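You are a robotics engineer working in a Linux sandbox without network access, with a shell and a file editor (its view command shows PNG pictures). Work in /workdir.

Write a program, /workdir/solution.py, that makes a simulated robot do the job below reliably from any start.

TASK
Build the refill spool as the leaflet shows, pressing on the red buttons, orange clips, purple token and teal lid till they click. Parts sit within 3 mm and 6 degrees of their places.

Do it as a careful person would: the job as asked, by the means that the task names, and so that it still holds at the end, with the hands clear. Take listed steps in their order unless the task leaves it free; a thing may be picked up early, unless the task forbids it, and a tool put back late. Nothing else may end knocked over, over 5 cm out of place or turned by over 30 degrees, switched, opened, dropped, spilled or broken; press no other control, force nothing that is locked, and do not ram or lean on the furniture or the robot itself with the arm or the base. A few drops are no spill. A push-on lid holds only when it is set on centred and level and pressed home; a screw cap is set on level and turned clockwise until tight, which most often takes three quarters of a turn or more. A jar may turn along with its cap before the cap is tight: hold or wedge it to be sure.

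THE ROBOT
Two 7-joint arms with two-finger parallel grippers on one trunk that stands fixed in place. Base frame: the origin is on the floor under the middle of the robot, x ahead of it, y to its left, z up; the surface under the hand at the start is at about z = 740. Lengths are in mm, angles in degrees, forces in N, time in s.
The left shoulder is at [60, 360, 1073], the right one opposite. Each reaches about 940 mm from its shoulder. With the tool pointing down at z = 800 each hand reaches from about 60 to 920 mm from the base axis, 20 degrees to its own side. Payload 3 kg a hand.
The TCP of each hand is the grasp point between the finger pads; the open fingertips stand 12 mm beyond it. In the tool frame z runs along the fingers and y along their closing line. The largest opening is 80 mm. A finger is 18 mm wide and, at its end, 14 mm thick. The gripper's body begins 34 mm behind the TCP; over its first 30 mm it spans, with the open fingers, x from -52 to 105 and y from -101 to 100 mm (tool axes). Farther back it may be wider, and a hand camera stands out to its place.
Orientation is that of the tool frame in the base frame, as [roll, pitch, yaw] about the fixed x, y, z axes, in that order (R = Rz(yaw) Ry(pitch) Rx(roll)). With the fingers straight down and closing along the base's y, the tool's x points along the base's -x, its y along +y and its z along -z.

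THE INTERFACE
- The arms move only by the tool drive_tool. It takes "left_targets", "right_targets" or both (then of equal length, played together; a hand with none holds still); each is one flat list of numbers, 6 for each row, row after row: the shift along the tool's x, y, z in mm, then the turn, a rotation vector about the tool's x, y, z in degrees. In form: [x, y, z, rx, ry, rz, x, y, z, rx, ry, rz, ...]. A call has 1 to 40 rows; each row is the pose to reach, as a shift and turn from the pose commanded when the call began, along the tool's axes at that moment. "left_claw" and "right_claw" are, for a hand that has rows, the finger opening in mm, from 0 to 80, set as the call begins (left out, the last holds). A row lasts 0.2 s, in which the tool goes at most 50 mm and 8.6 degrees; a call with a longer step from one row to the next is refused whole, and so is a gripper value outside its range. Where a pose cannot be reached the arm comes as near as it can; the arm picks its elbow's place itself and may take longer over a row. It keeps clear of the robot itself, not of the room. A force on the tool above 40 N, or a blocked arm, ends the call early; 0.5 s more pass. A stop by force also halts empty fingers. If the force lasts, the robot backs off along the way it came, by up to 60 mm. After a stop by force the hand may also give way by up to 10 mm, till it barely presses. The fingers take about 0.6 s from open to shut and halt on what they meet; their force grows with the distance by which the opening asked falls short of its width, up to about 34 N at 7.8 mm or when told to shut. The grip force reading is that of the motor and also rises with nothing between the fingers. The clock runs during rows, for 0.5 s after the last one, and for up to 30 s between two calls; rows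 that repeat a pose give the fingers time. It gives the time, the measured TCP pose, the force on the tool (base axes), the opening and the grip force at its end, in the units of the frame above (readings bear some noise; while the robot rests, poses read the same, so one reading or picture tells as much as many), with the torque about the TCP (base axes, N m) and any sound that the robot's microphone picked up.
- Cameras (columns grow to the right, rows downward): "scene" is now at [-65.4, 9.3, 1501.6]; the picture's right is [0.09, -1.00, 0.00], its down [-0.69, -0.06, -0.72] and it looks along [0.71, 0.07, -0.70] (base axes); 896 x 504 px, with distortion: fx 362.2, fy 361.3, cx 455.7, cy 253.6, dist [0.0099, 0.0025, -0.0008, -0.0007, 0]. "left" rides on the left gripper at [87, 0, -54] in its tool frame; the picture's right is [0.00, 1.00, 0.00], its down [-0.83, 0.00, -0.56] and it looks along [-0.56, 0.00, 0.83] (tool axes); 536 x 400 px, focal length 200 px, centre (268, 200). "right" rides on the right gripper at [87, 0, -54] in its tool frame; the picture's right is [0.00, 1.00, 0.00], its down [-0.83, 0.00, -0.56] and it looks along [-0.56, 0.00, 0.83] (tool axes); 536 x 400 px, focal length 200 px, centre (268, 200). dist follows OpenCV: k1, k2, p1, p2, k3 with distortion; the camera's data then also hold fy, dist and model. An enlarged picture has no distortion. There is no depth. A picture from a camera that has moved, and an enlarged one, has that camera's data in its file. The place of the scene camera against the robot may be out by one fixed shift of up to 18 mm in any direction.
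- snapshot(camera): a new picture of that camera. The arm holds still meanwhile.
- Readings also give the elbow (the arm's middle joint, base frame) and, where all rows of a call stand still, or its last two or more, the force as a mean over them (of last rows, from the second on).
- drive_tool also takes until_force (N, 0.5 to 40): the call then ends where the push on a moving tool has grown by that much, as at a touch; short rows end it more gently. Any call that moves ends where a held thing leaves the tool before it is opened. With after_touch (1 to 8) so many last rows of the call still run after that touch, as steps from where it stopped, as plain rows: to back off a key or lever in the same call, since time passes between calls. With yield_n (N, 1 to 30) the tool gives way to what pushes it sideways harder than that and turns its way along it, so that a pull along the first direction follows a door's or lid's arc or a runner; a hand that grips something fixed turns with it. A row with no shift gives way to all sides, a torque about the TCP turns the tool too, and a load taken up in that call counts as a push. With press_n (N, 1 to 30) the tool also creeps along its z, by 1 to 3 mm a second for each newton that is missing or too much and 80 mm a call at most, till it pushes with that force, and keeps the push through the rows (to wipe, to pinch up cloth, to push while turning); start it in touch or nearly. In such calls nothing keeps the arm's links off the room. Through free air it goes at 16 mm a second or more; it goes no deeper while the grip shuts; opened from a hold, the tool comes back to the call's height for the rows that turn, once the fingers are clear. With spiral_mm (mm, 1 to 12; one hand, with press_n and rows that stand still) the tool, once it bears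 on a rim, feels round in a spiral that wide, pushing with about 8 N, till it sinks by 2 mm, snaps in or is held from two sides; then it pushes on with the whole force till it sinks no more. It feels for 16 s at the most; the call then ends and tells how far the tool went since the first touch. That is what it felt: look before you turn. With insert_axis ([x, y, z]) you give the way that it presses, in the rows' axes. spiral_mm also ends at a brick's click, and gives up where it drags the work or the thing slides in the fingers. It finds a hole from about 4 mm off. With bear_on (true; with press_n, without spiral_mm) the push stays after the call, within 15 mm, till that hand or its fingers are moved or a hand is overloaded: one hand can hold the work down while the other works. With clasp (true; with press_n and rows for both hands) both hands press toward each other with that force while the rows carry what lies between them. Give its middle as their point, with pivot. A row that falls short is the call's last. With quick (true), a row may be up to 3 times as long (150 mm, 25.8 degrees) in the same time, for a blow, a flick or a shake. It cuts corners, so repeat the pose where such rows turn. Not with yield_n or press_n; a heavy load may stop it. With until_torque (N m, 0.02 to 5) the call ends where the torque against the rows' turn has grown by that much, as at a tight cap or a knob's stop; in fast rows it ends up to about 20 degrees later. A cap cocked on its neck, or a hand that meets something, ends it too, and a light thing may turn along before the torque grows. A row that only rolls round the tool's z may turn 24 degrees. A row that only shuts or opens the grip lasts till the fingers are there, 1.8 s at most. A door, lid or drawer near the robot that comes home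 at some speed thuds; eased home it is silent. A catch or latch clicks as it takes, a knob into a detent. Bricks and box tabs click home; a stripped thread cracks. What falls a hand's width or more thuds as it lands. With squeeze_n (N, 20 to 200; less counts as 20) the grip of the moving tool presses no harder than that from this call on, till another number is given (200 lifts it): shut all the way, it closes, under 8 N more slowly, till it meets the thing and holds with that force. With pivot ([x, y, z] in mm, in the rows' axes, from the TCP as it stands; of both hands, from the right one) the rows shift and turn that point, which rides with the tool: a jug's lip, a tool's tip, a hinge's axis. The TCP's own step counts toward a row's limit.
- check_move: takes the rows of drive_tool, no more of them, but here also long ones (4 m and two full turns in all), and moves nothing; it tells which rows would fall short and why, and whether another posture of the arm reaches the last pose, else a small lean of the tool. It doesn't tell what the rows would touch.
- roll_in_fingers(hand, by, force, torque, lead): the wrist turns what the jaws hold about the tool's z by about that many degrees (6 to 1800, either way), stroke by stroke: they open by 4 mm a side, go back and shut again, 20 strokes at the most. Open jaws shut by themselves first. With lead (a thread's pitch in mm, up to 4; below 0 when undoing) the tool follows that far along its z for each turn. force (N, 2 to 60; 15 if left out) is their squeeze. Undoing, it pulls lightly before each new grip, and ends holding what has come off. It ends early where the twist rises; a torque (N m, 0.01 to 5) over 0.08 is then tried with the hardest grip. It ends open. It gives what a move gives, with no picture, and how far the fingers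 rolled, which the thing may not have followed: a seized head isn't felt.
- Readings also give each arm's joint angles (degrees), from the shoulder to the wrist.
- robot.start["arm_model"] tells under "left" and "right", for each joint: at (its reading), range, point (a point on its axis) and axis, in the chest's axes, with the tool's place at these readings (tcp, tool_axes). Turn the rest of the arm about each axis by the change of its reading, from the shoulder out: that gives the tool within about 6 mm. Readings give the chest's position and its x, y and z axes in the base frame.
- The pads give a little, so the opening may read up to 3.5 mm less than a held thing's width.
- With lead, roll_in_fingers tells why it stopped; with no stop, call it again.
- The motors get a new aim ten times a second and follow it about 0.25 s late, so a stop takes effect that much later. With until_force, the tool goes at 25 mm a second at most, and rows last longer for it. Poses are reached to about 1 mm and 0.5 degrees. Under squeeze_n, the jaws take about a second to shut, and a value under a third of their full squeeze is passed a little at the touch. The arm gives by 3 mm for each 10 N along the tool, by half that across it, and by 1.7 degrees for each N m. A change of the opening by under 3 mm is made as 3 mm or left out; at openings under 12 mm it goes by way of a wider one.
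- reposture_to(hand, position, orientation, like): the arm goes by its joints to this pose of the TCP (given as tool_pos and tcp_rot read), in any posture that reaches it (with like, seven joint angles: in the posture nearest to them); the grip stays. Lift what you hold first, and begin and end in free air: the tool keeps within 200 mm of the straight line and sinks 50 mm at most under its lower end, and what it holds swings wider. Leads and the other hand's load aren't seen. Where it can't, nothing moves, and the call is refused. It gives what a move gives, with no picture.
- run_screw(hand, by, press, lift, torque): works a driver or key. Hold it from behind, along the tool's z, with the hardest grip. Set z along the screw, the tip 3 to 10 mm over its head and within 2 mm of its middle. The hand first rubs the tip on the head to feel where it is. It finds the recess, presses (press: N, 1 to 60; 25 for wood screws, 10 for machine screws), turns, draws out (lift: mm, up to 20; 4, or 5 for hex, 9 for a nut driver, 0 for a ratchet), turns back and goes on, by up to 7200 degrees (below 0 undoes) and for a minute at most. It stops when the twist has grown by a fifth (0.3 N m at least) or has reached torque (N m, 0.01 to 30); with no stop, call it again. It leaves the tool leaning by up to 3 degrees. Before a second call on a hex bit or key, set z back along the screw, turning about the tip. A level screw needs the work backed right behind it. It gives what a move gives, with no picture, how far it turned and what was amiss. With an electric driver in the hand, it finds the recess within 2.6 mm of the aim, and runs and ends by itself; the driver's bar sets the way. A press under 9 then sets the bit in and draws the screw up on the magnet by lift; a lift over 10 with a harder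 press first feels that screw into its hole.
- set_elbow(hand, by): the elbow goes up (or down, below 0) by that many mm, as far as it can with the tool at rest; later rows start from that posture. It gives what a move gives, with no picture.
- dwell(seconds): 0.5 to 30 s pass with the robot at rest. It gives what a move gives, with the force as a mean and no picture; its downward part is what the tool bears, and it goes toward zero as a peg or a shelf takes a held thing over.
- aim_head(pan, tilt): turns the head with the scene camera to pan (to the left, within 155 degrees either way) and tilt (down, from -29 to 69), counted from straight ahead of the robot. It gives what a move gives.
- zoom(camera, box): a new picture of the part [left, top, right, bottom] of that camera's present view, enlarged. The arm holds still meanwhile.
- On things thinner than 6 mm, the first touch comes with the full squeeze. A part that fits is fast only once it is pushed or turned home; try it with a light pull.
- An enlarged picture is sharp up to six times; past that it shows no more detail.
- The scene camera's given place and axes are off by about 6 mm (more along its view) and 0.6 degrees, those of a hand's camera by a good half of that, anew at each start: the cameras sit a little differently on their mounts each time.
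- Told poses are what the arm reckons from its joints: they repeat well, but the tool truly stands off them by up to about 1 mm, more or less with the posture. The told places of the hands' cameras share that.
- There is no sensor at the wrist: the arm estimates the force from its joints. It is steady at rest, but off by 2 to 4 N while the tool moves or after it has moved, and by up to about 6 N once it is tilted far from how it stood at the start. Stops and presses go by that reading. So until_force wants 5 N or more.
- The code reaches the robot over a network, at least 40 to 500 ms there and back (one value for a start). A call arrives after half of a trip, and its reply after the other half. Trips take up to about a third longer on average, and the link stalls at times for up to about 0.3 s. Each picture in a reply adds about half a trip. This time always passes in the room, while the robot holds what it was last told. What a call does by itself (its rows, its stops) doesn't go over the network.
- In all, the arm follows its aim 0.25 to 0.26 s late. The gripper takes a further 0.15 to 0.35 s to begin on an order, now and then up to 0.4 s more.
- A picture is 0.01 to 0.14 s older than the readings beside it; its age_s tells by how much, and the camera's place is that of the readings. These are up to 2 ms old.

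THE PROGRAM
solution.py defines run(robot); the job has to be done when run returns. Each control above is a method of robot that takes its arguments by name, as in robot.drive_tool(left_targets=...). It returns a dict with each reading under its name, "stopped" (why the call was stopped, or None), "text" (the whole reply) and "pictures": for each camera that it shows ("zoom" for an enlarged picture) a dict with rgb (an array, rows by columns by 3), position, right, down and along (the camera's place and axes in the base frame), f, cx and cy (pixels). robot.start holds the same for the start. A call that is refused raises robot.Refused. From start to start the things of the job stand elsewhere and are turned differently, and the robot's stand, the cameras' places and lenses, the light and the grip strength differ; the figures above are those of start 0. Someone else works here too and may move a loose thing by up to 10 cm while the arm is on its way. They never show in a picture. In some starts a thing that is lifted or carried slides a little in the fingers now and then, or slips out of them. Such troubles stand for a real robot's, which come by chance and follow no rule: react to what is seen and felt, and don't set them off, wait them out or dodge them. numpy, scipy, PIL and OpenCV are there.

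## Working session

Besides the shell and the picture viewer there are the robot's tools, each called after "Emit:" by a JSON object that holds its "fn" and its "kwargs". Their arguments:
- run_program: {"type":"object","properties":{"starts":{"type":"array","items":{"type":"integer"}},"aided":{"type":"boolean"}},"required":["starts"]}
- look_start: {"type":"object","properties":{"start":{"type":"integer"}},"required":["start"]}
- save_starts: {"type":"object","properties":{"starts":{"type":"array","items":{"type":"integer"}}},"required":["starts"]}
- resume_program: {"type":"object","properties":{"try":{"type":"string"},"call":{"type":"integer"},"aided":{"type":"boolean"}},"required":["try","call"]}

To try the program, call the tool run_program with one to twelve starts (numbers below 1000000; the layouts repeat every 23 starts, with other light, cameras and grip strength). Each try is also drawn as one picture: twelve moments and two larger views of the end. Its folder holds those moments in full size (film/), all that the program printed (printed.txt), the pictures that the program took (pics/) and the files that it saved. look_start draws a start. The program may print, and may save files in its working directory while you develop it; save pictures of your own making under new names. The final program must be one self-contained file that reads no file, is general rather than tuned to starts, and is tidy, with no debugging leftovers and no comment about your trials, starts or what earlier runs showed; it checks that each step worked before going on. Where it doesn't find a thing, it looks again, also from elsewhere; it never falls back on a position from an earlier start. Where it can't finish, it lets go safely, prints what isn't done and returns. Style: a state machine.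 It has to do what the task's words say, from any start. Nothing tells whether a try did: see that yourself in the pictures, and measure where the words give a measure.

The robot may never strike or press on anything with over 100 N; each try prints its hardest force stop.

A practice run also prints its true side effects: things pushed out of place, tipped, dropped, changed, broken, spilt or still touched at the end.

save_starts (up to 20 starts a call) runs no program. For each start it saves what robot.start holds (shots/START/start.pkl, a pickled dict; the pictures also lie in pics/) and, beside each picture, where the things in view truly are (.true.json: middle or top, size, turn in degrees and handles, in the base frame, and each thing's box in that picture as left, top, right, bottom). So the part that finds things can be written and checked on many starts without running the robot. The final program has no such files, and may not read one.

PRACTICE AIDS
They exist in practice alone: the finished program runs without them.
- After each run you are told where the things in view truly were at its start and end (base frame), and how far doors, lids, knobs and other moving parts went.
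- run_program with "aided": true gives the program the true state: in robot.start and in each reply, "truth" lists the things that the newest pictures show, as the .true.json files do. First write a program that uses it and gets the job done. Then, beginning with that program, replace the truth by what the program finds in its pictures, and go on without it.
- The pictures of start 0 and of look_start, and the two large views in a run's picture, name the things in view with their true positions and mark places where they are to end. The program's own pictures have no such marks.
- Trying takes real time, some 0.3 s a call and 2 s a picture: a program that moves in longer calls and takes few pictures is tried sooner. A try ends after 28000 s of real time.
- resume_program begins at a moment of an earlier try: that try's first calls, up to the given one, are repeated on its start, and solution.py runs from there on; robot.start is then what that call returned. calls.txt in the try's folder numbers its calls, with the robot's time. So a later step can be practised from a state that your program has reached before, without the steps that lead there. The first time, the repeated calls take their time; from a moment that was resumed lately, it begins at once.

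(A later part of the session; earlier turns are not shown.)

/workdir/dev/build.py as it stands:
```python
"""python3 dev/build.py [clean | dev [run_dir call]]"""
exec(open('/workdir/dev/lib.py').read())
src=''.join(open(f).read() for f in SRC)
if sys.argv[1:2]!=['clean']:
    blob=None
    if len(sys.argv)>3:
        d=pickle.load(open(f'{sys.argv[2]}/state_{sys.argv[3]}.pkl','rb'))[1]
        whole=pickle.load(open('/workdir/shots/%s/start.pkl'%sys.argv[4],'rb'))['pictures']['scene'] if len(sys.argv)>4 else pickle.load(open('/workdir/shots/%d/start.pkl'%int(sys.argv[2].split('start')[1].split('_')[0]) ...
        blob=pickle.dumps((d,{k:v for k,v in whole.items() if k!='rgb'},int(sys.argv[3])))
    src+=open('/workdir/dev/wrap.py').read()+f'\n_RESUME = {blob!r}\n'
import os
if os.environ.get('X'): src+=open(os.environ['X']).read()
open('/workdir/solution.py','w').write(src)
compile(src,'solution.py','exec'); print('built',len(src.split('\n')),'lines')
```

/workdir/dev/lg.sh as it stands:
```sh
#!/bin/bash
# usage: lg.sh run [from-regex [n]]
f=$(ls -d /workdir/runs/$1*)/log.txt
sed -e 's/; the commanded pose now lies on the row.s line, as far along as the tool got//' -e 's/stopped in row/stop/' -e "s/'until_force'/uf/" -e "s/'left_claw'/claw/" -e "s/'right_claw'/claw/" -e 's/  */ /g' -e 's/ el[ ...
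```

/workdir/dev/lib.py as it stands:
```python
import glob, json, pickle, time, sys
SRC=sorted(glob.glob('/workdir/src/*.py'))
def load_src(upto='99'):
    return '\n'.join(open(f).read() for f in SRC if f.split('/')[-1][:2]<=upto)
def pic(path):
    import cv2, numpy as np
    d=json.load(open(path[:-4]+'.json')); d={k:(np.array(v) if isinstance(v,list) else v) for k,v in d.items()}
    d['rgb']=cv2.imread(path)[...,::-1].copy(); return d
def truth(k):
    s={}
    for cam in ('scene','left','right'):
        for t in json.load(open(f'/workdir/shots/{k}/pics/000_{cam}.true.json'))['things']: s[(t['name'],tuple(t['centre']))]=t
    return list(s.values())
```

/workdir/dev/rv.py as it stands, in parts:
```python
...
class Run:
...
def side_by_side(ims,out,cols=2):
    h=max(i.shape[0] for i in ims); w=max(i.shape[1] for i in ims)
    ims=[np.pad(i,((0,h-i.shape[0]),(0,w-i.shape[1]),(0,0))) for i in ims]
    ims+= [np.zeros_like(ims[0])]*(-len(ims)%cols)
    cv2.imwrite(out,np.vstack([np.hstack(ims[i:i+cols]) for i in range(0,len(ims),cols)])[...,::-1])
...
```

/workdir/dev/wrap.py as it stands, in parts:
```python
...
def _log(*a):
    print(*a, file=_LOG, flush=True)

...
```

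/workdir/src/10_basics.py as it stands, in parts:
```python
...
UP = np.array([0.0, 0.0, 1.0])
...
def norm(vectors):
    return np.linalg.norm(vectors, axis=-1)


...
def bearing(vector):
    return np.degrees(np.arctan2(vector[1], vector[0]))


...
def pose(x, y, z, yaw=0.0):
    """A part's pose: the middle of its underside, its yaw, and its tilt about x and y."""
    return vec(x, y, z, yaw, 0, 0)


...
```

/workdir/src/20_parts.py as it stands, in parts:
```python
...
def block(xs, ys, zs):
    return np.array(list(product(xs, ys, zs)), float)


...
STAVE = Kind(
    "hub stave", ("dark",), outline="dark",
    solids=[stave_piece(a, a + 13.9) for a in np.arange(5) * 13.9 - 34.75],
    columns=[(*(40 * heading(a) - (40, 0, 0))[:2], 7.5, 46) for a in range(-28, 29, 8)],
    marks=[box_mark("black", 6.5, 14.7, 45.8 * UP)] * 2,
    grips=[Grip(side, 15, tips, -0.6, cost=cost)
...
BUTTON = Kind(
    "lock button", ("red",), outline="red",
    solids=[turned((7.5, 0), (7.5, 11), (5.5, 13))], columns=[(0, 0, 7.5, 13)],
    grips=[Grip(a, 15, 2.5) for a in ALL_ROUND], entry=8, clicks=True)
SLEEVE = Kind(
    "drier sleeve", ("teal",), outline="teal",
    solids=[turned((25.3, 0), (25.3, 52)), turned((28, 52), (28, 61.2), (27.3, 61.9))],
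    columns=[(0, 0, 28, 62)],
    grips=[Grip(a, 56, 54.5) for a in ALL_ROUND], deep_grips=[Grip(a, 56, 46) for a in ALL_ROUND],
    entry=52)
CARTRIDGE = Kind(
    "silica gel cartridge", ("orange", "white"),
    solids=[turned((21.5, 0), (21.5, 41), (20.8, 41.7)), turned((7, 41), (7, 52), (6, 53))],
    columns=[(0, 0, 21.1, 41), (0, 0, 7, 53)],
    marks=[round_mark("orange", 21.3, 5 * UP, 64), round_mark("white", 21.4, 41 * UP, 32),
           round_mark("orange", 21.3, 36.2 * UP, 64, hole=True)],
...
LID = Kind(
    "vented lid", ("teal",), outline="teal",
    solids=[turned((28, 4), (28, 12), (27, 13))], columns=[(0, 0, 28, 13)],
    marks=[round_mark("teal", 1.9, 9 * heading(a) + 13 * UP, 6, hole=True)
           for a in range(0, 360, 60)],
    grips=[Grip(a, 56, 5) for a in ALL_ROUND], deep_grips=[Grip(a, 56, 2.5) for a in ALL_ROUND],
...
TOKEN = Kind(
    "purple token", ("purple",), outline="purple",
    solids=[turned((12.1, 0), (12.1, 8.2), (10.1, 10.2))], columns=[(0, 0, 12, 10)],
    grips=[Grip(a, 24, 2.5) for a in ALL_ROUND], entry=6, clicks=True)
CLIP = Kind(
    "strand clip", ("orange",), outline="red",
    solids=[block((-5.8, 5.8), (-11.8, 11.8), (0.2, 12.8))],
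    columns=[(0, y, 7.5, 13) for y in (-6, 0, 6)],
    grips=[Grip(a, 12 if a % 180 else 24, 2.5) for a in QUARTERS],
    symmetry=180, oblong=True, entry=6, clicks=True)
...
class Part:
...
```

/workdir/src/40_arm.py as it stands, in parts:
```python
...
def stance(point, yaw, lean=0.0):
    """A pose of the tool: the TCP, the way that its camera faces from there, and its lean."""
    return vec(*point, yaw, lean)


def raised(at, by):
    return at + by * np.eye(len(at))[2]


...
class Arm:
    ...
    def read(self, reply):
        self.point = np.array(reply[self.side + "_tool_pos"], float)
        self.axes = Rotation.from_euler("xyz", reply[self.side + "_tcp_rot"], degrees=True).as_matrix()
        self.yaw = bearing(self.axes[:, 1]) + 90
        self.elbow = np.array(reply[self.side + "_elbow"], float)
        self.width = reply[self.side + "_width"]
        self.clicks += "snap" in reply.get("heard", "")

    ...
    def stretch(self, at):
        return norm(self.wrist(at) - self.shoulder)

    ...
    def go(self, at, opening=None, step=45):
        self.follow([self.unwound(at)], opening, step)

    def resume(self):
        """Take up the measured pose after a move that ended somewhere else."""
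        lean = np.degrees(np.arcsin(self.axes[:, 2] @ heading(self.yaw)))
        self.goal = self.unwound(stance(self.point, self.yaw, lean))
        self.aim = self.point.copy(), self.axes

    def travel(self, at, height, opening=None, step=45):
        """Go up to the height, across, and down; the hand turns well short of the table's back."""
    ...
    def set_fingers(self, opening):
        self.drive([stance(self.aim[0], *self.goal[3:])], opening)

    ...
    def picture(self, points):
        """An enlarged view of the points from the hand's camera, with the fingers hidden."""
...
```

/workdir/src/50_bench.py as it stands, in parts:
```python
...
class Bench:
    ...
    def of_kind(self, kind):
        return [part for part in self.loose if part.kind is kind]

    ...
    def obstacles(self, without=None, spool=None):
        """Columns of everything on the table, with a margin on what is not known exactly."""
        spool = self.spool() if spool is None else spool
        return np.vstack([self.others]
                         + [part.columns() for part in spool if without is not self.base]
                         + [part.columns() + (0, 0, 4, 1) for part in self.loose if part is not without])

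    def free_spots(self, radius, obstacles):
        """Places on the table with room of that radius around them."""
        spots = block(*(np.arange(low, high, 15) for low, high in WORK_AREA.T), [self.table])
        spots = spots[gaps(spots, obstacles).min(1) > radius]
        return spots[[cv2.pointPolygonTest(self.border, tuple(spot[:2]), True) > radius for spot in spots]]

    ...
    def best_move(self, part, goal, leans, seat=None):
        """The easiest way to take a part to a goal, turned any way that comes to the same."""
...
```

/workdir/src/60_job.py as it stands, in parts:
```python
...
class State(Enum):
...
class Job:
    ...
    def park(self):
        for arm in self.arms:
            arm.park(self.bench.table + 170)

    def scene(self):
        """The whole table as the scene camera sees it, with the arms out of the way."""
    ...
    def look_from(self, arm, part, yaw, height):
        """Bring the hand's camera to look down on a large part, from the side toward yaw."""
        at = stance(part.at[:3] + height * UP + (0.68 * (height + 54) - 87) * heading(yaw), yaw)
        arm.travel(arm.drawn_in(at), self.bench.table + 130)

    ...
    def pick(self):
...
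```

```bash
cd /workdir; W=190 dev/lg.sh 021_start11 "fit.*vented lid" 140 | grep -v "refine\|stayed\|route\|plan\|== su\|== pi\|strand clip q"| cut -c1-150 | awk '/== (fit|press)/{p=1} /== check/{p=0} p'
```

```text
== fit #432 t780 vented lid
 #433 t782 r n4 [ 815.3 -329.2 772.2] yaw-115.3 F [ 0.7 0.6 -1. ] w 54.8 
 #434 t786 r n18 [711.5 32.3 851.1] yaw-128.2 F [-0.1 0. -1. ] w 54.8 
 locate: spool q0.90 [709.91 33.26 740.1 -83.51] d [-1.45 1.14 0. -0.14] 
 #437 t789 r n4 [710.5 33.1 851.1] yaw-128.2 F [-0.2 0.1 -1.7] w 54.8 
 #438 t790 r n4 [709.7 33.5 837.4] yaw-128.2 F [ 0.2 -0.6 -1.3] w 54.8 
 #439 t792 r n6 {uf: 10} [710.3 33.7 830.4] yaw-128.2 F [-1.5 -2.9 5.4] w 54.8 
 #440 t794 r n15 {uf: 15} [710.8 33.6 829.3] yaw-128.2 F [-0.7 -3. -2. ] w 54.8 heard: snap stop 6 (right hand): FORCE
 #441 t796 r n1 [710.1 33.4 829.3] yaw-128.7 F [ 0.9 -1.4 -2. ] w 54.8 
 #442 t797 r n1 {claw: 66.0} [710. 33.6 829.5] yaw-128.6 F [ 0.2 -0.9 -1.8] w 65.6 
 #443 t799 r n5 [709.7 33.6 869.5] yaw-128.6 F [ 0. -1.4 -1.4] w 65.6 
 fit: proud 1.1 
== press #443 t799 vented lid
 #444 t801 r n4 {claw: 0.0} [709.5 33.2 848.2] yaw-128.6 F [ 1.1 0.5 -1.1] w 0.0 
 #445 t803 r n10 {uf: 8} [709.8 33.3 837.2] yaw-128.6 F [ 0.8 -1.6 -1.3] w 0.0 stop 9 (right hand): FORCE
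 #446 t805 r n5 {uf: 8} [709.9 33.4 837.2] yaw-128.6 F [ 0.7 -1.8 -1.1] w 0.0 stop 4 (right hand): FORCE
 #447 t807 r n5 [710. 33.7 867.5] yaw-128.6 F [ 0. -0.9 -1.6] w 0.0 
== fit #463 t829 purple token
 #464 t831 r n4 [ 727. -290.5 770.3] yaw-135.0 F [ 0.2 -0.5 -1.7] w 23.2 
 #465 t836 r n17 [640.9 25. 833.3] yaw-128.5 F [ 0.2 -0.4 -1.3] w 23.2 
 locate: spool q0.62 [709.66 32.92 740.1 -83.4 ] d [ 0.26 -0.22 0. -0.07] 
 #468 t838 r n4 [640.9 24.9 833.2] yaw-128.5 F [ 0.2 -0.3 -1.6] w 23.2 
 #469 t840 r n4 [640.4 24.8 818.9] yaw-128.5 F [ 2.2 -1.4 -0.8] w 23.2 
 #470 t842 r n7 {uf: 10} [640.9 24.6 808.9] yaw-128.5 F [ 0.2 -2.7 3.7] w 23.2 heard: snap
 #471 t843 r n1 {claw: 34.0} [640.9 24.5 809. ] yaw-128.5 F [ 0.8 -1.4 -2. ] w 34.0 
 #472 t845 r n5 [640.3 24.6 846.1] yaw-128.5 F [ 1.6 0. -1.7] w 34.0 
 fit: proud -0.1 
== press #472 t845 purple token
 #473 t847 r n4 {claw: 0.0} [640.3 24.7 826. ] yaw-128.5 F [-0.9 0. -1.5] w 0.0 
 #474 t849 r n9 {uf: 8} [640.9 25.4 817.1] yaw-128.5 F [ 0.5 0.4 -0.6] w 0.0 stop 8 (right hand): FORCE
 #475 t851 r n5 {uf: 8} [640.5 25.3 817.1] yaw-128.5 F [-0.6 0. -0.5] w 0.0 stop 4 (right hand): FORCE
 #476 t852 r n5 [640.2 25.3 846.6] yaw-128.5 F [ 0.6 -1.3 -1.4] w 0.0 
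== fit #491 t873 strand clip
 #492 t876 r n4 [ 672.4 -198.2 769.5] yaw-112.7 F [ 0.3 -0.2 -1.7] w 23.6 
 #493 t878 r n10 [717.4 -39.8 832.2] yaw-83.9 F [ 0.4 -1.6 -1.5] w 23.6 
 locate: spool q0.64 [709.62 32.81 740.1 -83.84] d [ 0.19 0.21 0. -0.06] 
 #496 t881 r n4 [717.4 -39.9 832.3] yaw-83.9 F [ 0.3 -1.5 -1.5] w 23.6 
 #497 t882 r n4 [717.6 -40. 818.7] yaw-83.9 F [ 0.7 0.7 -1.4] w 23.6 
 #498 t885 r n7 {uf: 10} [718.3 -39.6 809.5] yaw-83.9 F [ 0.4 -1.9 5.1] w 23.6 
 #499 t887 r n15 {uf: 15} [718.6 -40. 808.5] yaw-83.9 F [ 2.4 -1.5 1.4] w 23.6 heard: snap stop 6 (right hand): FORCE
 #500 t888 r n1 [718.1 -40. 808.5] yaw-84.0 F [ 3.3 -1.1 1.5] w 23.6 
 #501 t889 r n1 {claw: 34.0} [717.5 -40. 807.4] yaw-83.6 F [ 1.5 -0.2 -0.9] w 34.4 
 #502 t891 r n5 [717.4 -39.9 847.5] yaw-83.7 F [ 1.3 -0.8 -1.6] w 34.4 
 fit: proud 1.4 
== press #502 t891 strand clip
 #503 t892 r n4 {claw: 0.0} [717.4 -39.8 830.1] yaw-83.7 F [ 0.7 0.3 -1. ] w 0.0 
 #504 t895 r n10 {uf: 8} [718. -39.4 819.4] yaw-83.6 F [0.2 0.5 0. ] w 0.0 stop 9 (right hand): FORCE
 #505 t897 r n5 {uf: 8} [718.1 -39.5 819.4] yaw-83.6 F [0.6 0.1 0.7] w 0.0 stop 5 (right hand): FORCE
 #506 t898 r n5 [717.6 -39.7 849. ] yaw-83.7 F [ 0.2 -1.4 -2.2] w 0.0 
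== fit #521 t919 strand clip
 #522 t922 r n4 [ 584.6 -227.4 769.4] yaw-115.2 F [ 0.3 -0.6 -2.3] w 23.6 
 #523 t926 r n17 [701.7 105. 833. ] yaw-83.7 F [-0.4 -1.4 -1.2] w 23.6 
 locate: spool q0.81 [709. 32.58 740.1 -83.64] d [-0.93 -0.26 0. -0.1 ] 
 #526 t928 r n4 [701.6 105.1 833.1] yaw-83.7 F [-0.3 -1.2 -1.3] w 23.6 
 #527 t930 r n4 [700.6 105.1 819.1] yaw-83.7 F [ 0. 0.4 -0.8] w 23.6 
 #528 t932 r n7 {uf: 10} [701.5 105.5 809.1] yaw-83.7 F [ 0.7 -2.2 4.1] w 23.6 
 #529 t934 r n15 {uf: 15} [701.5 105.1 808.3] yaw-83.7 F [ 0.2 -1.7 0.7] w 23.6 heard: snap stop 6 (right hand): FORCE
 #530 t935 r n1 [701.2 105. 808.3] yaw-83.7 F [ 1.7 -1.2 -0.7] w 23.6 
 #531 t936 r n1 [700.6 104. 808.1] yaw-80.5 F [-2.1 -3.4 -0.2] w 23.6 
twisted -80.50000000000003
 #532 t937 r n1 [700.7 104.7 808.1] yaw-76.2 F [ 0.3 -2.9 -0.9] w 23.6 
twisted -76.1998254669862
 #533 t938 r n1 [701.1 104.8 808.1] yaw-71.8 F [-0.7 -0.7 -1.5] w 23.6 
twisted -71.80000000000001
 locate: spool q0.51 [721.62 35.69 740.1 -73.18] d [12.62 3.1 0. 10.46] 
 #535 t940 r n1 {claw: 34.0} [701.1 104.8 808.1] yaw-71.8 F [ 0.1 -0.7 -2. ] w 34.4 
 #536 t941 r n5 [701.2 105.1 848.2] yaw-71.8 F [-0.3 -0.6 -1. ] w 34.4 
 fit: proud 0.4 
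== press #536 t941 strand clip
 #537 t943 r n4 {claw: 0.0} [700.7 105.5 829.7] yaw-71.8 F [ 1.6 -0.5 -0.9] w 0.0 
```

```bash
cd /workdir; cat > dev/x_topple.py <<'E'

_rng = np.random.default_rng(int(_tm.time() * 1000) % 99991)
def _truth(job, kind, known):
    job.park()
    t = job.robot.zoom(camera="scene", box=[200, 120, 760, 435])["truth"]
    t = t["things"] if isinstance(t, dict) else t
    name = "colour token" if kind is TOKEN else kind.name
    return [x for x in t if x["name"] == name]
def _plan(job):
    b = job.bench
    used = []
    for kind in (BUTTON, TOKEN, CLIP, STAVE, BUTTON, LID, CLIP, CARTRIDGE, SLEEVE, STAVE, BUTTON):
        try:
            spots = b.free_spots(55, np.vstack([b.obstacles(), *used]))
            moves = [m for p in b.of_kind(kind) for m in [b.best_move(p, p.at, (-20,)) or b.best_move(p, p.at, (0, 30, 45))] if m]
            if not moves: _log("no move", kind.name); continue
            m = job.move = min(moves, key=lambda m: m.cost); a = m.arm
            job.pick()
            lean = _rng.choice([70, 100, 125])
            ok = [(s, stance(s + (110 if lean < 90 else 190) * UP, bearing(s - a.shoulder) + (70 if a.side == "left" else -70), lean)) for s in spots]
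            ok = [(s, at) for s, at in ok if a.stretch(at) < 680 and 640 < s[0] < 820 and s[1] * a.shoulder[1] > 0]
            spot, at = ok[_rng.integers(len(ok))]
            a.travel(stance(at[:3], at[3], m.lean), b.table + 190)
            try: a.go(at)
            except Setback as e: _log("short", e); a.resume()
            a.set_fingers(80); job.held = None
            b.loose.remove(m.part)
            a.go(raised(stance(at[:3], at[3], 0), 40))
            t = _truth(job, kind, None)
            if not t: _log("unseen", kind.name); continue
            t = min(t, key=lambda x: norm(np.array(x["centre"]) - spot))
            c = np.array(t["centre"]); used.append([(c[0], c[1], 25, b.table + 60)])
            _log("TRUTH", job.robot.n, t)
            job.scene()
            for yaw in (0, 70, -70):
                job.look_from(a, Part(kind, pose(*c)), bearing(a.shoulder - c) + yaw, b.table + 130 - c[2])
                a.picture(c + block((-45, 45), (-45, 45), (-20, 20))); _log("VIEW", job.robot.n, kind.name)
            job.park()
        except (Setback, ValueError) as e:
            _log("fail", kind.name, e)
            for a in job.arms: a.resume(); a.set_fingers(80)
            job.held = None; job.park()
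    return State.DONE
Job.plan = _plan
E
X=dev/x_topple.py python3 dev/build.py dev
```

```text
built 1581 lines
```

Emit:
{"fn": "run_program", "kwargs": {"starts": [46,47,49], "aided": true}}

```text
start 46: the program ran to its end; ended at 585 s after 310 calls; force stops 0; side effects: none; picture: runs/022_start46/film.png
truly, at the start (base frame, mm): post flange middle [796.0, 93.0, 771.0], turned -66.0 degrees; hub stave middle [725.0, 250.0, 763.0], turned -71.0 degrees; hub stave middle [658.0, 315.0, 763.0], turned -89.0 degrees; hub stave middle [637.0, 257.0, 763.0], turned -97.0 degrees; hub stave middle [689.0, 406.0, 763.0], turned -74.0 degrees; refill coil middle [877.0, 330.0, 762.0], turned -92.0 degrees; collar flange middle [768.0, -143.0, 748.0], turned -79.0 degrees; drier sleeve middle [697.0, 506.0, 771.0], turned -104.0 degrees; silica gel cartridge middle [752.0, 348.0, 766.0], turned -80.0 degrees; lock button middle [629.0, 82.0, 746.0], turned -85.0 degrees; lock button middle [582.0, 109.0, 746.0], turned -96.0 degrees; lock button middle [621.0, -55.0, 746.0], turned -130.0 degrees; lock button middle [639.0, 3.0, 746.0], turned -60.0 degrees; vented lid middle [910.0, -300.0, 746.0], turned -74.0 degrees; strand clip middle [603.0, -215.0, 746.0], turned -81.0 degrees; strand clip middle [608.0, -255.0, 746.0], turned -99.0 degrees
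truly, at the end (base frame, mm): post flange middle [796.0, 93.0, 771.0], turned -66.0 degrees; hub stave middle [725.0, 250.0, 763.0], turned -71.0 degrees; hub stave middle [711.0, 507.0, 750.0], turned 15.0 degrees; hub stave middle [743.0, 642.0, 750.0], turned 118.0 degrees; hub stave middle [689.0, 406.0, 763.0], turned -74.0 degrees; refill coil middle [877.0, 330.0, 762.0], turned -92.0 degrees; collar flange middle [768.0, -143.0, 748.0], turned -79.0 degrees; drier sleeve middle [662.0, 680.0, 771.0], turned -162.0 degrees; silica gel cartridge middle [816.0, 536.0, 761.0], turned 173.0 degrees; lock button middle [629.0, 82.0, 746.0], turned -85.0 degrees; lock button middle [662.0, -456.0, 746.0], turned -89.0 degrees; lock button middle [681.0, -376.0, 746.0], turned 136.0 degrees; lock button middle [807.0, -365.0, 746.0], turned -26.0 degrees; vented lid middle [698.0, -44.0, 746.0], turned -100.0 degrees; strand clip middle [754.0, 709.0, 746.0], turned -89.0 degrees; strand clip middle [746.0, -542.0, 746.0], turned -76.0 degrees
fitted 0 of 16

start 47: the program ran to its end; ended at 248 s after 140 calls; force stops 0; side effects: spool clip1 is still touched; spool stave2 is still touched; picture: runs/022_start47/film.png
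truly, at the start (base frame, mm): post flange middle [791.0, 96.0, 771.0], turned -91.0 degrees; hub stave middle [629.0, 231.0, 763.0], turned -67.0 degrees; hub stave middle [636.0, 292.0, 763.0], turned -69.0 degrees; hub stave middle [631.0, 348.0, 763.0], turned -70.0 degrees; hub stave middle [675.0, 477.0, 763.0], turned -73.0 degrees; refill coil middle [790.0, 310.0, 762.0], turned -59.0 degrees; collar flange middle [783.0, -117.0, 748.0], turned -86.0 degrees; drier sleeve middle [801.0, 485.0, 771.0], turned -72.0 degrees; lock button middle [669.0, 48.0, 746.0], turned -83.0 degrees; lock button middle [656.0, -79.0, 746.0], turned -118.0 degrees; lock button middle [609.0, -79.0, 746.0], turned -89.0 degrees; lock button middle [653.0, -41.0, 746.0], turned -56.0 degrees; vented lid middle [922.0, -306.0, 746.0], turned -92.0 degrees; strand clip middle [695.0, -254.0, 746.0], turned -84.0 degrees; strand clip middle [615.0, -163.0, 746.0], turned -76.0 degrees; colour token middle [625.0, -300.0, 745.0], turned -126.0 degrees
truly, at the end (base frame, mm): post flange middle [791.0, 96.0, 771.0], turned -91.0 degrees; hub stave middle [629.0, 231.0, 763.0], turned -67.0 degrees; hub stave middle [636.0, 292.0, 763.0], turned -69.0 degrees; hub stave middle [633.0, 349.0, 763.0], turned -70.0 degrees; hub stave middle [675.0, 477.0, 763.0], turned -73.0 degrees; refill coil middle [790.0, 310.0, 762.0], turned -59.0 degrees; collar flange middle [783.0, -117.0, 748.0], turned -86.0 degrees; drier sleeve middle [801.0, 485.0, 771.0], turned -72.0 degrees; lock button middle [669.0, 48.0, 746.0], turned -83.0 degrees; lock button middle [656.0, -79.0, 746.0], turned -118.0 degrees; lock button middle [609.0, -79.0, 746.0], turned -89.0 degrees; lock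 button middle [755.0, 655.0, 746.0], turned -69.0 degrees; vented lid middle [922.0, -306.0, 746.0], turned -92.0 degrees; strand clip middle [695.0, -254.0, 746.0], turned -84.0 degrees; strand clip middle [651.0, 609.0, 940.0], turned 91.0 degrees; colour token middle [711.0, -433.0, 752.0], turned 15.0 degrees
Setback: row 1 steps farther than a row can; nothing moved
Setback: row 1 steps farther than a row can; nothing moved
Setback: row 1 steps farther than a row can; nothing moved
Setback: row 1 steps farther than a row can; nothing moved
Setback: row 1 steps farther than a row can; nothing moved
Setback: row 1 steps farther than a row can; nothing moved
Setback: row 1 steps farther than a row can; nothing moved
Setback: row 1 steps farther than a row can; nothing moved
Setback: row 1 steps farther than a row can; nothing moved
Setback: row 1 steps farther than a row can; nothing moved
Setback: row 1 steps farther than a row can; nothing moved
Setback: row 1 steps farther than a row can; nothing moved
Setback: row 1 steps farther than a row can; nothing moved
Setback: row 1 steps farther than a row can; nothing moved
Setback: row 1 steps farther than a row can; nothing moved
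Setback: row 1 steps farther than a row can; nothing moved
Not done: hub stave, hub stave, hub stave, hub stave, refill coil, collar flange, lock button, lock button, lock button, lock button, drier sleeve, silica gel cartridge, vented lid, purple token, strand clip, strand clip
fitted 0 of 16

start 49: the program ran to its end; ended at 557 s after 317 calls; force stops 0; side effects: spool vent on the floor; spool lock1 is still touched; picture: runs/022_start49/film.png
truly, at the start (base frame, mm): post flange middle [793.0, 68.0, 771.0], turned -86.0 degrees; hub stave middle [666.0, 225.0, 763.0], turned -91.0 degrees; hub stave middle [713.0, 349.0, 763.0], turned -54.0 degrees; hub stave middle [602.0, 372.0, 763.0], turned -101.0 degrees; hub stave middle [678.0, 439.0, 763.0], turned -104.0 degrees; refill coil middle [849.0, 291.0, 762.0], turned -85.0 degrees; collar flange middle [819.0, -141.0, 748.0], turned -88.0 degrees; drier sleeve middle [801.0, 517.0, 771.0], turned -68.0 degrees; silica gel cartridge middle [892.0, 490.0, 766.0], turned -100.0 degrees; lock button middle [600.0, 136.0, 746.0], turned -82.0 degrees; lock button middle [590.0, -27.0, 746.0], turned -92.0 degrees; lock button middle [678.0, -163.0, 746.0], turned -116.0 degrees; lock button middle [623.0, -45.0, 746.0], turned -61.0 degrees; vented lid middle [923.0, -296.0, 746.0], turned -88.0 degrees; strand clip middle [701.0, -270.0, 746.0], turned -99.0 degrees; strand clip middle [658.0, -287.0, 746.0], turned -82.0 degrees
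truly, at the end (base frame, mm): post flange middle [793.0, 68.0, 771.0], turned -86.0 degrees; hub stave middle [668.0, 226.0, 763.0], turned -91.0 degrees; hub stave middle [713.0, 349.0, 763.0], turned -54.0 degrees; hub stave middle [576.0, 363.0, 763.0], turned -96.0 degrees; hub stave middle [769.0, 731.0, 763.0], turned -160.0 degrees; refill coil middle [849.0, 291.0, 762.0], turned -85.0 degrees; collar flange middle [819.0, -141.0, 748.0], turned -88.0 degrees; drier sleeve middle [796.0, 611.0, 771.0], turned -129.0 degrees; lock button middle [816.0, -363.0, 746.0], turned 101.0 degrees; lock button middle [652.0, 411.0, 941.0], turned 111.0 degrees; lock button middle [691.0, -350.0, 748.0], turned 20.0 degrees; lock button middle [623.0, -45.0, 746.0], turned -61.0 degrees; vented lid middle [-2134.0, -1409.0, 6.0], turned 137.0 degrees; strand clip middle [655.0, -174.0, 746.0], turned -51.0 degrees; strand clip middle [680.0, -461.0, 746.0], turned 11.0 degrees; colour token middle [792.0, -440.0, 745.0], turned -3.0 degrees
Setback: row 1 steps farther than a row can; nothing moved
Setback: row 1 steps farther than a row can; nothing moved
Setback: row 1 steps farther than a row can; nothing moved
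Setback: row 1 steps farther than a row can; nothing moved
Setback: row 1 steps farther than a row can; nothing moved
Setback: row 1 steps farther than a row can; nothing moved
Setback: row 1 steps farther than a row can; nothing moved
Setback: row 1 steps farther than a row can; nothing moved
Setback: row 1 steps farther than a row can; nothing moved
Setback: row 1 steps farther than a row can; nothing moved
Setback: row 1 steps farther than a row can; nothing moved
Setback: row 1 steps farther than a row can; nothing moved
Setback: row 1 steps farther than a row can; nothing moved
Setback: row 1 steps farther than a row can; nothing moved
Setback: row 1 steps farther than a row can; nothing moved
Setback: row 1 steps farther than a row can; nothing moved
Not done: hub stave, hub stave, hub stave, hub stave, refill coil, collar flange, lock button, lock button, lock button, lock button, drier sleeve, silica gel cartridge, vented lid, purple token, strand clip, strand clip
fitted 0 of 16
```

```bash
cd /workdir; grep -h "TRUTH\|fail\|short\|no move\|unseen" runs/022_*/log.txt | sed -e "s/'size.*'yaw'/yaw/" -e "s/, 'box.*//" | cut -c1-170; cat > /tmp/a.py <<'E'
exec(open('/workdir/dev/rv.py').read())
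ims=[]
for run in ('022_start46','022_start47','022_start49'):
    R=Run(run)
    for n,name in re.findall(r'VIEW (\d+) (.*)',open(R.d+'/log.txt').read()):
        im=pic(R.files[int(n)])['rgb'][60:340,128:408]; ims.append(cv2.resize(im,(200,200),interpolation=cv2.INTER_AREA))
print(len(ims))
side_by_side(ims[:54],'/tmp/o.png',9)
E
python3 /tmp/a.py
```

```text
TRUTH 54 {'name': 'lock button', 'centre': [681.0, -376.0, 746.0], yaw: 136.0, 'tilt': 180, 'foot_top_z': [740.0, 753.0]}
unseen purple token
TRUTH 98 {'name': 'strand clip', 'centre': [754.0, 709.0, 746.0], yaw: -89.0, 'tilt': 90, 'foot_top_z': [740.0, 752.0]}
TRUTH 123 {'name': 'hub stave', 'centre': [743.0, 642.0, 750.0], yaw: 118.0, 'tilt': 90, 'foot_top_z': [738.0, 763.0]}
TRUTH 149 {'name': 'lock button', 'centre': [807.0, -365.0, 746.0], yaw: -26.0, 'tilt': 0, 'foot_top_z': [740.0, 753.0]}
TRUTH 179 {'name': 'vented lid', 'centre': [698.0, -44.0, 746.0], yaw: -100.0, 'tilt': 0, 'foot_top_z': [740.0, 753.0]}
TRUTH 205 {'name': 'strand clip', 'centre': [746.0, -542.0, 746.0], yaw: -76.0, 'tilt': 90, 'foot_top_z': [740.0, 752.0]}
TRUTH 233 {'name': 'silica gel cartridge', 'centre': [816.0, 536.0, 761.0], yaw: 173.0, 'tilt': 90, 'foot_top_z': [733.0, 790.0]}
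TRUTH 259 {'name': 'drier sleeve', 'centre': [662.0, 680.0, 771.0], yaw: -162.0, 'tilt': 0, 'foot_top_z': [740.0, 802.0]}
fail hub stave the left hand was stopped: stopped in row 14 (left hand): the held thing left the tool; the commanded pose is now the measured one
TRUTH 299 {'name': 'lock button', 'centre': [662.0, -456.0, 746.0], yaw: -89.0, 'tilt': 0, 'foot_top_z': [740.0, 753.0]}
TRUTH 55 {'name': 'lock button', 'centre': [755.0, 655.0, 746.0], yaw: -69.0, 'tilt': 0, 'foot_top_z': [740.0, 753.0]}
unseen purple token
short the left hand was stopped: stopped in row 21 (left hand): the arm was blocked (hand on something outside); the commanded pose is now the measured one
TRUTH 52 {'name': 'lock button', 'centre': [691.0, -350.0, 748.0], yaw: 20.0, 'tilt': 90, 'foot_top_z': [739.0, 756.0]}
unseen purple token
TRUTH 93 {'name': 'strand clip', 'centre': [680.0, -461.0, 746.0], yaw: 11.0, 'tilt': 180, 'foot_top_z': [740.0, 753.0]}
TRUTH 119 {'name': 'hub stave', 'centre': [769.0, 731.0, 763.0], yaw: -160.0, 'tilt': 0, 'foot_top_z': [740.0, 786.0]}
TRUTH 144 {'name': 'lock button', 'centre': [816.0, -363.0, 746.0], yaw: 101.0, 'tilt': 180, 'foot_top_z': [740.0, 753.0]}
TRUTH 172 {'name': 'vented lid', 'centre': [-2134.0, -1409.0, 7.0], yaw: 137.0, 'tilt': 0, 'foot_top_z': [0.0, 13.0]}
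TRUTH 199 {'name': 'strand clip', 'centre': [655.0, -174.0, 746.0], yaw: -51.0, 'tilt': 90, 'foot_top_z': [740.0, 752.0]}
TRUTH 228 {'name': 'silica gel cartridge', 'centre': [650.0, 656.0, 766.0], yaw: 155.0, 'tilt': 0, 'foot_top_z': [740.0, 793.0]}
fail drier sleeve the left hand did not get where it was sent
fail hub stave the hub stave is not where it was seen
short the left hand was stopped: stopped in row 23 (left hand): the arm was blocked (hand on something outside); the commanded pose is now the measured one
51
```

View /tmp/o.png

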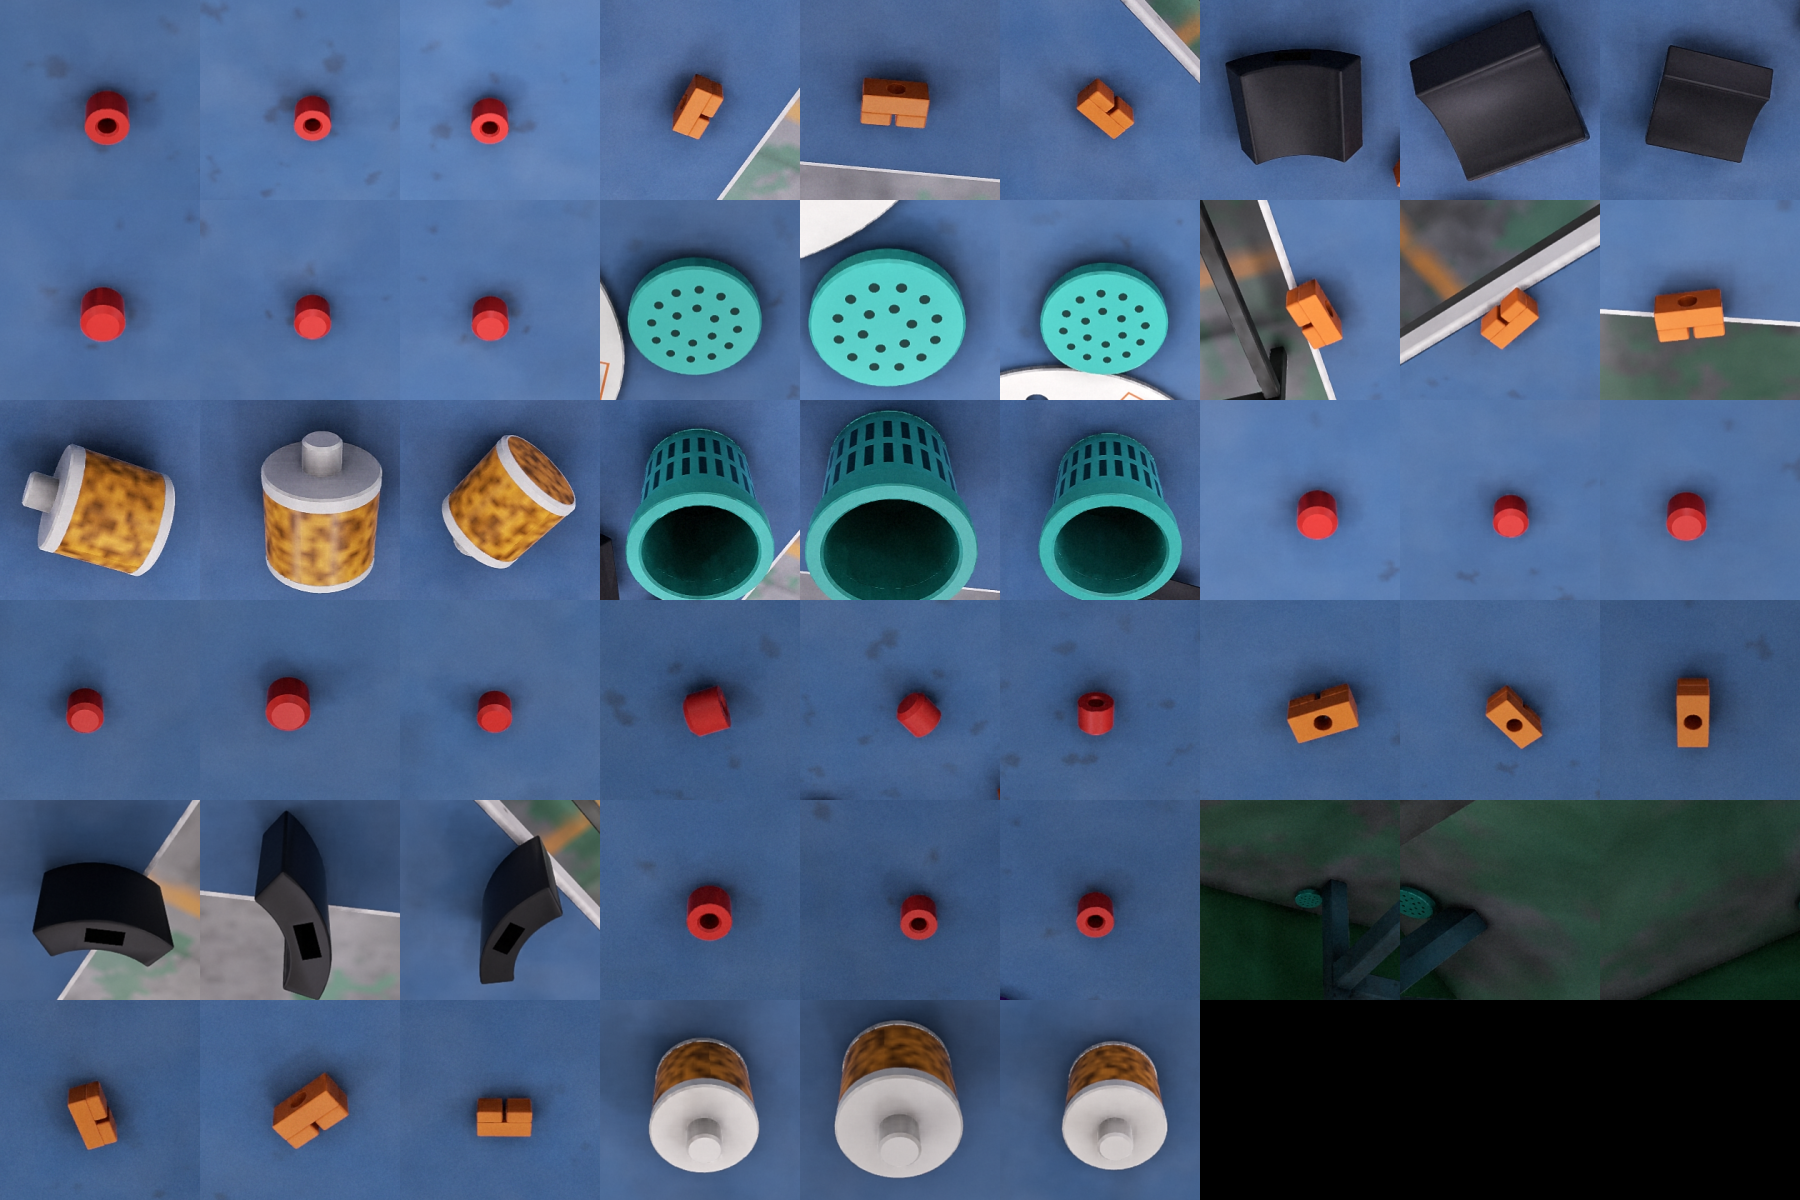

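```bash
cd /workdir; cat > /tmp/a.py <<'E'
exec(open('/workdir/dev/rv.py').read())
ims=[]
for run in ('022_start46','022_start47','022_start49'):
    R=Run(run)
    for n,name in re.findall(r'VIEW (\d+) (.*)',open(R.d+'/log.txt').read()):
        ims.append(pic(R.files[int(n)])['rgb'])
sel=[0,4,6,7,19,20,32,33,36,38,46,47]
def crop(i):
    im=ims[i]; h=150 if i in(6,7,19,20,36,38) else 75
    return cv2.resize(im[215-h:215+h,268-h:268+h],(400,400),interpolation=cv2.INTER_CUBIC)
o=[crop(i) for i in sel]
for k in (2,3,8,9): o[k]=np.clip((o[k]/255.)**0.6*255*1.2,0,255).astype(np.uint8)
side_by_side(o,'/tmp/o.png',4)
E
python3 /tmp/a.py
```

```text
(no output)
```

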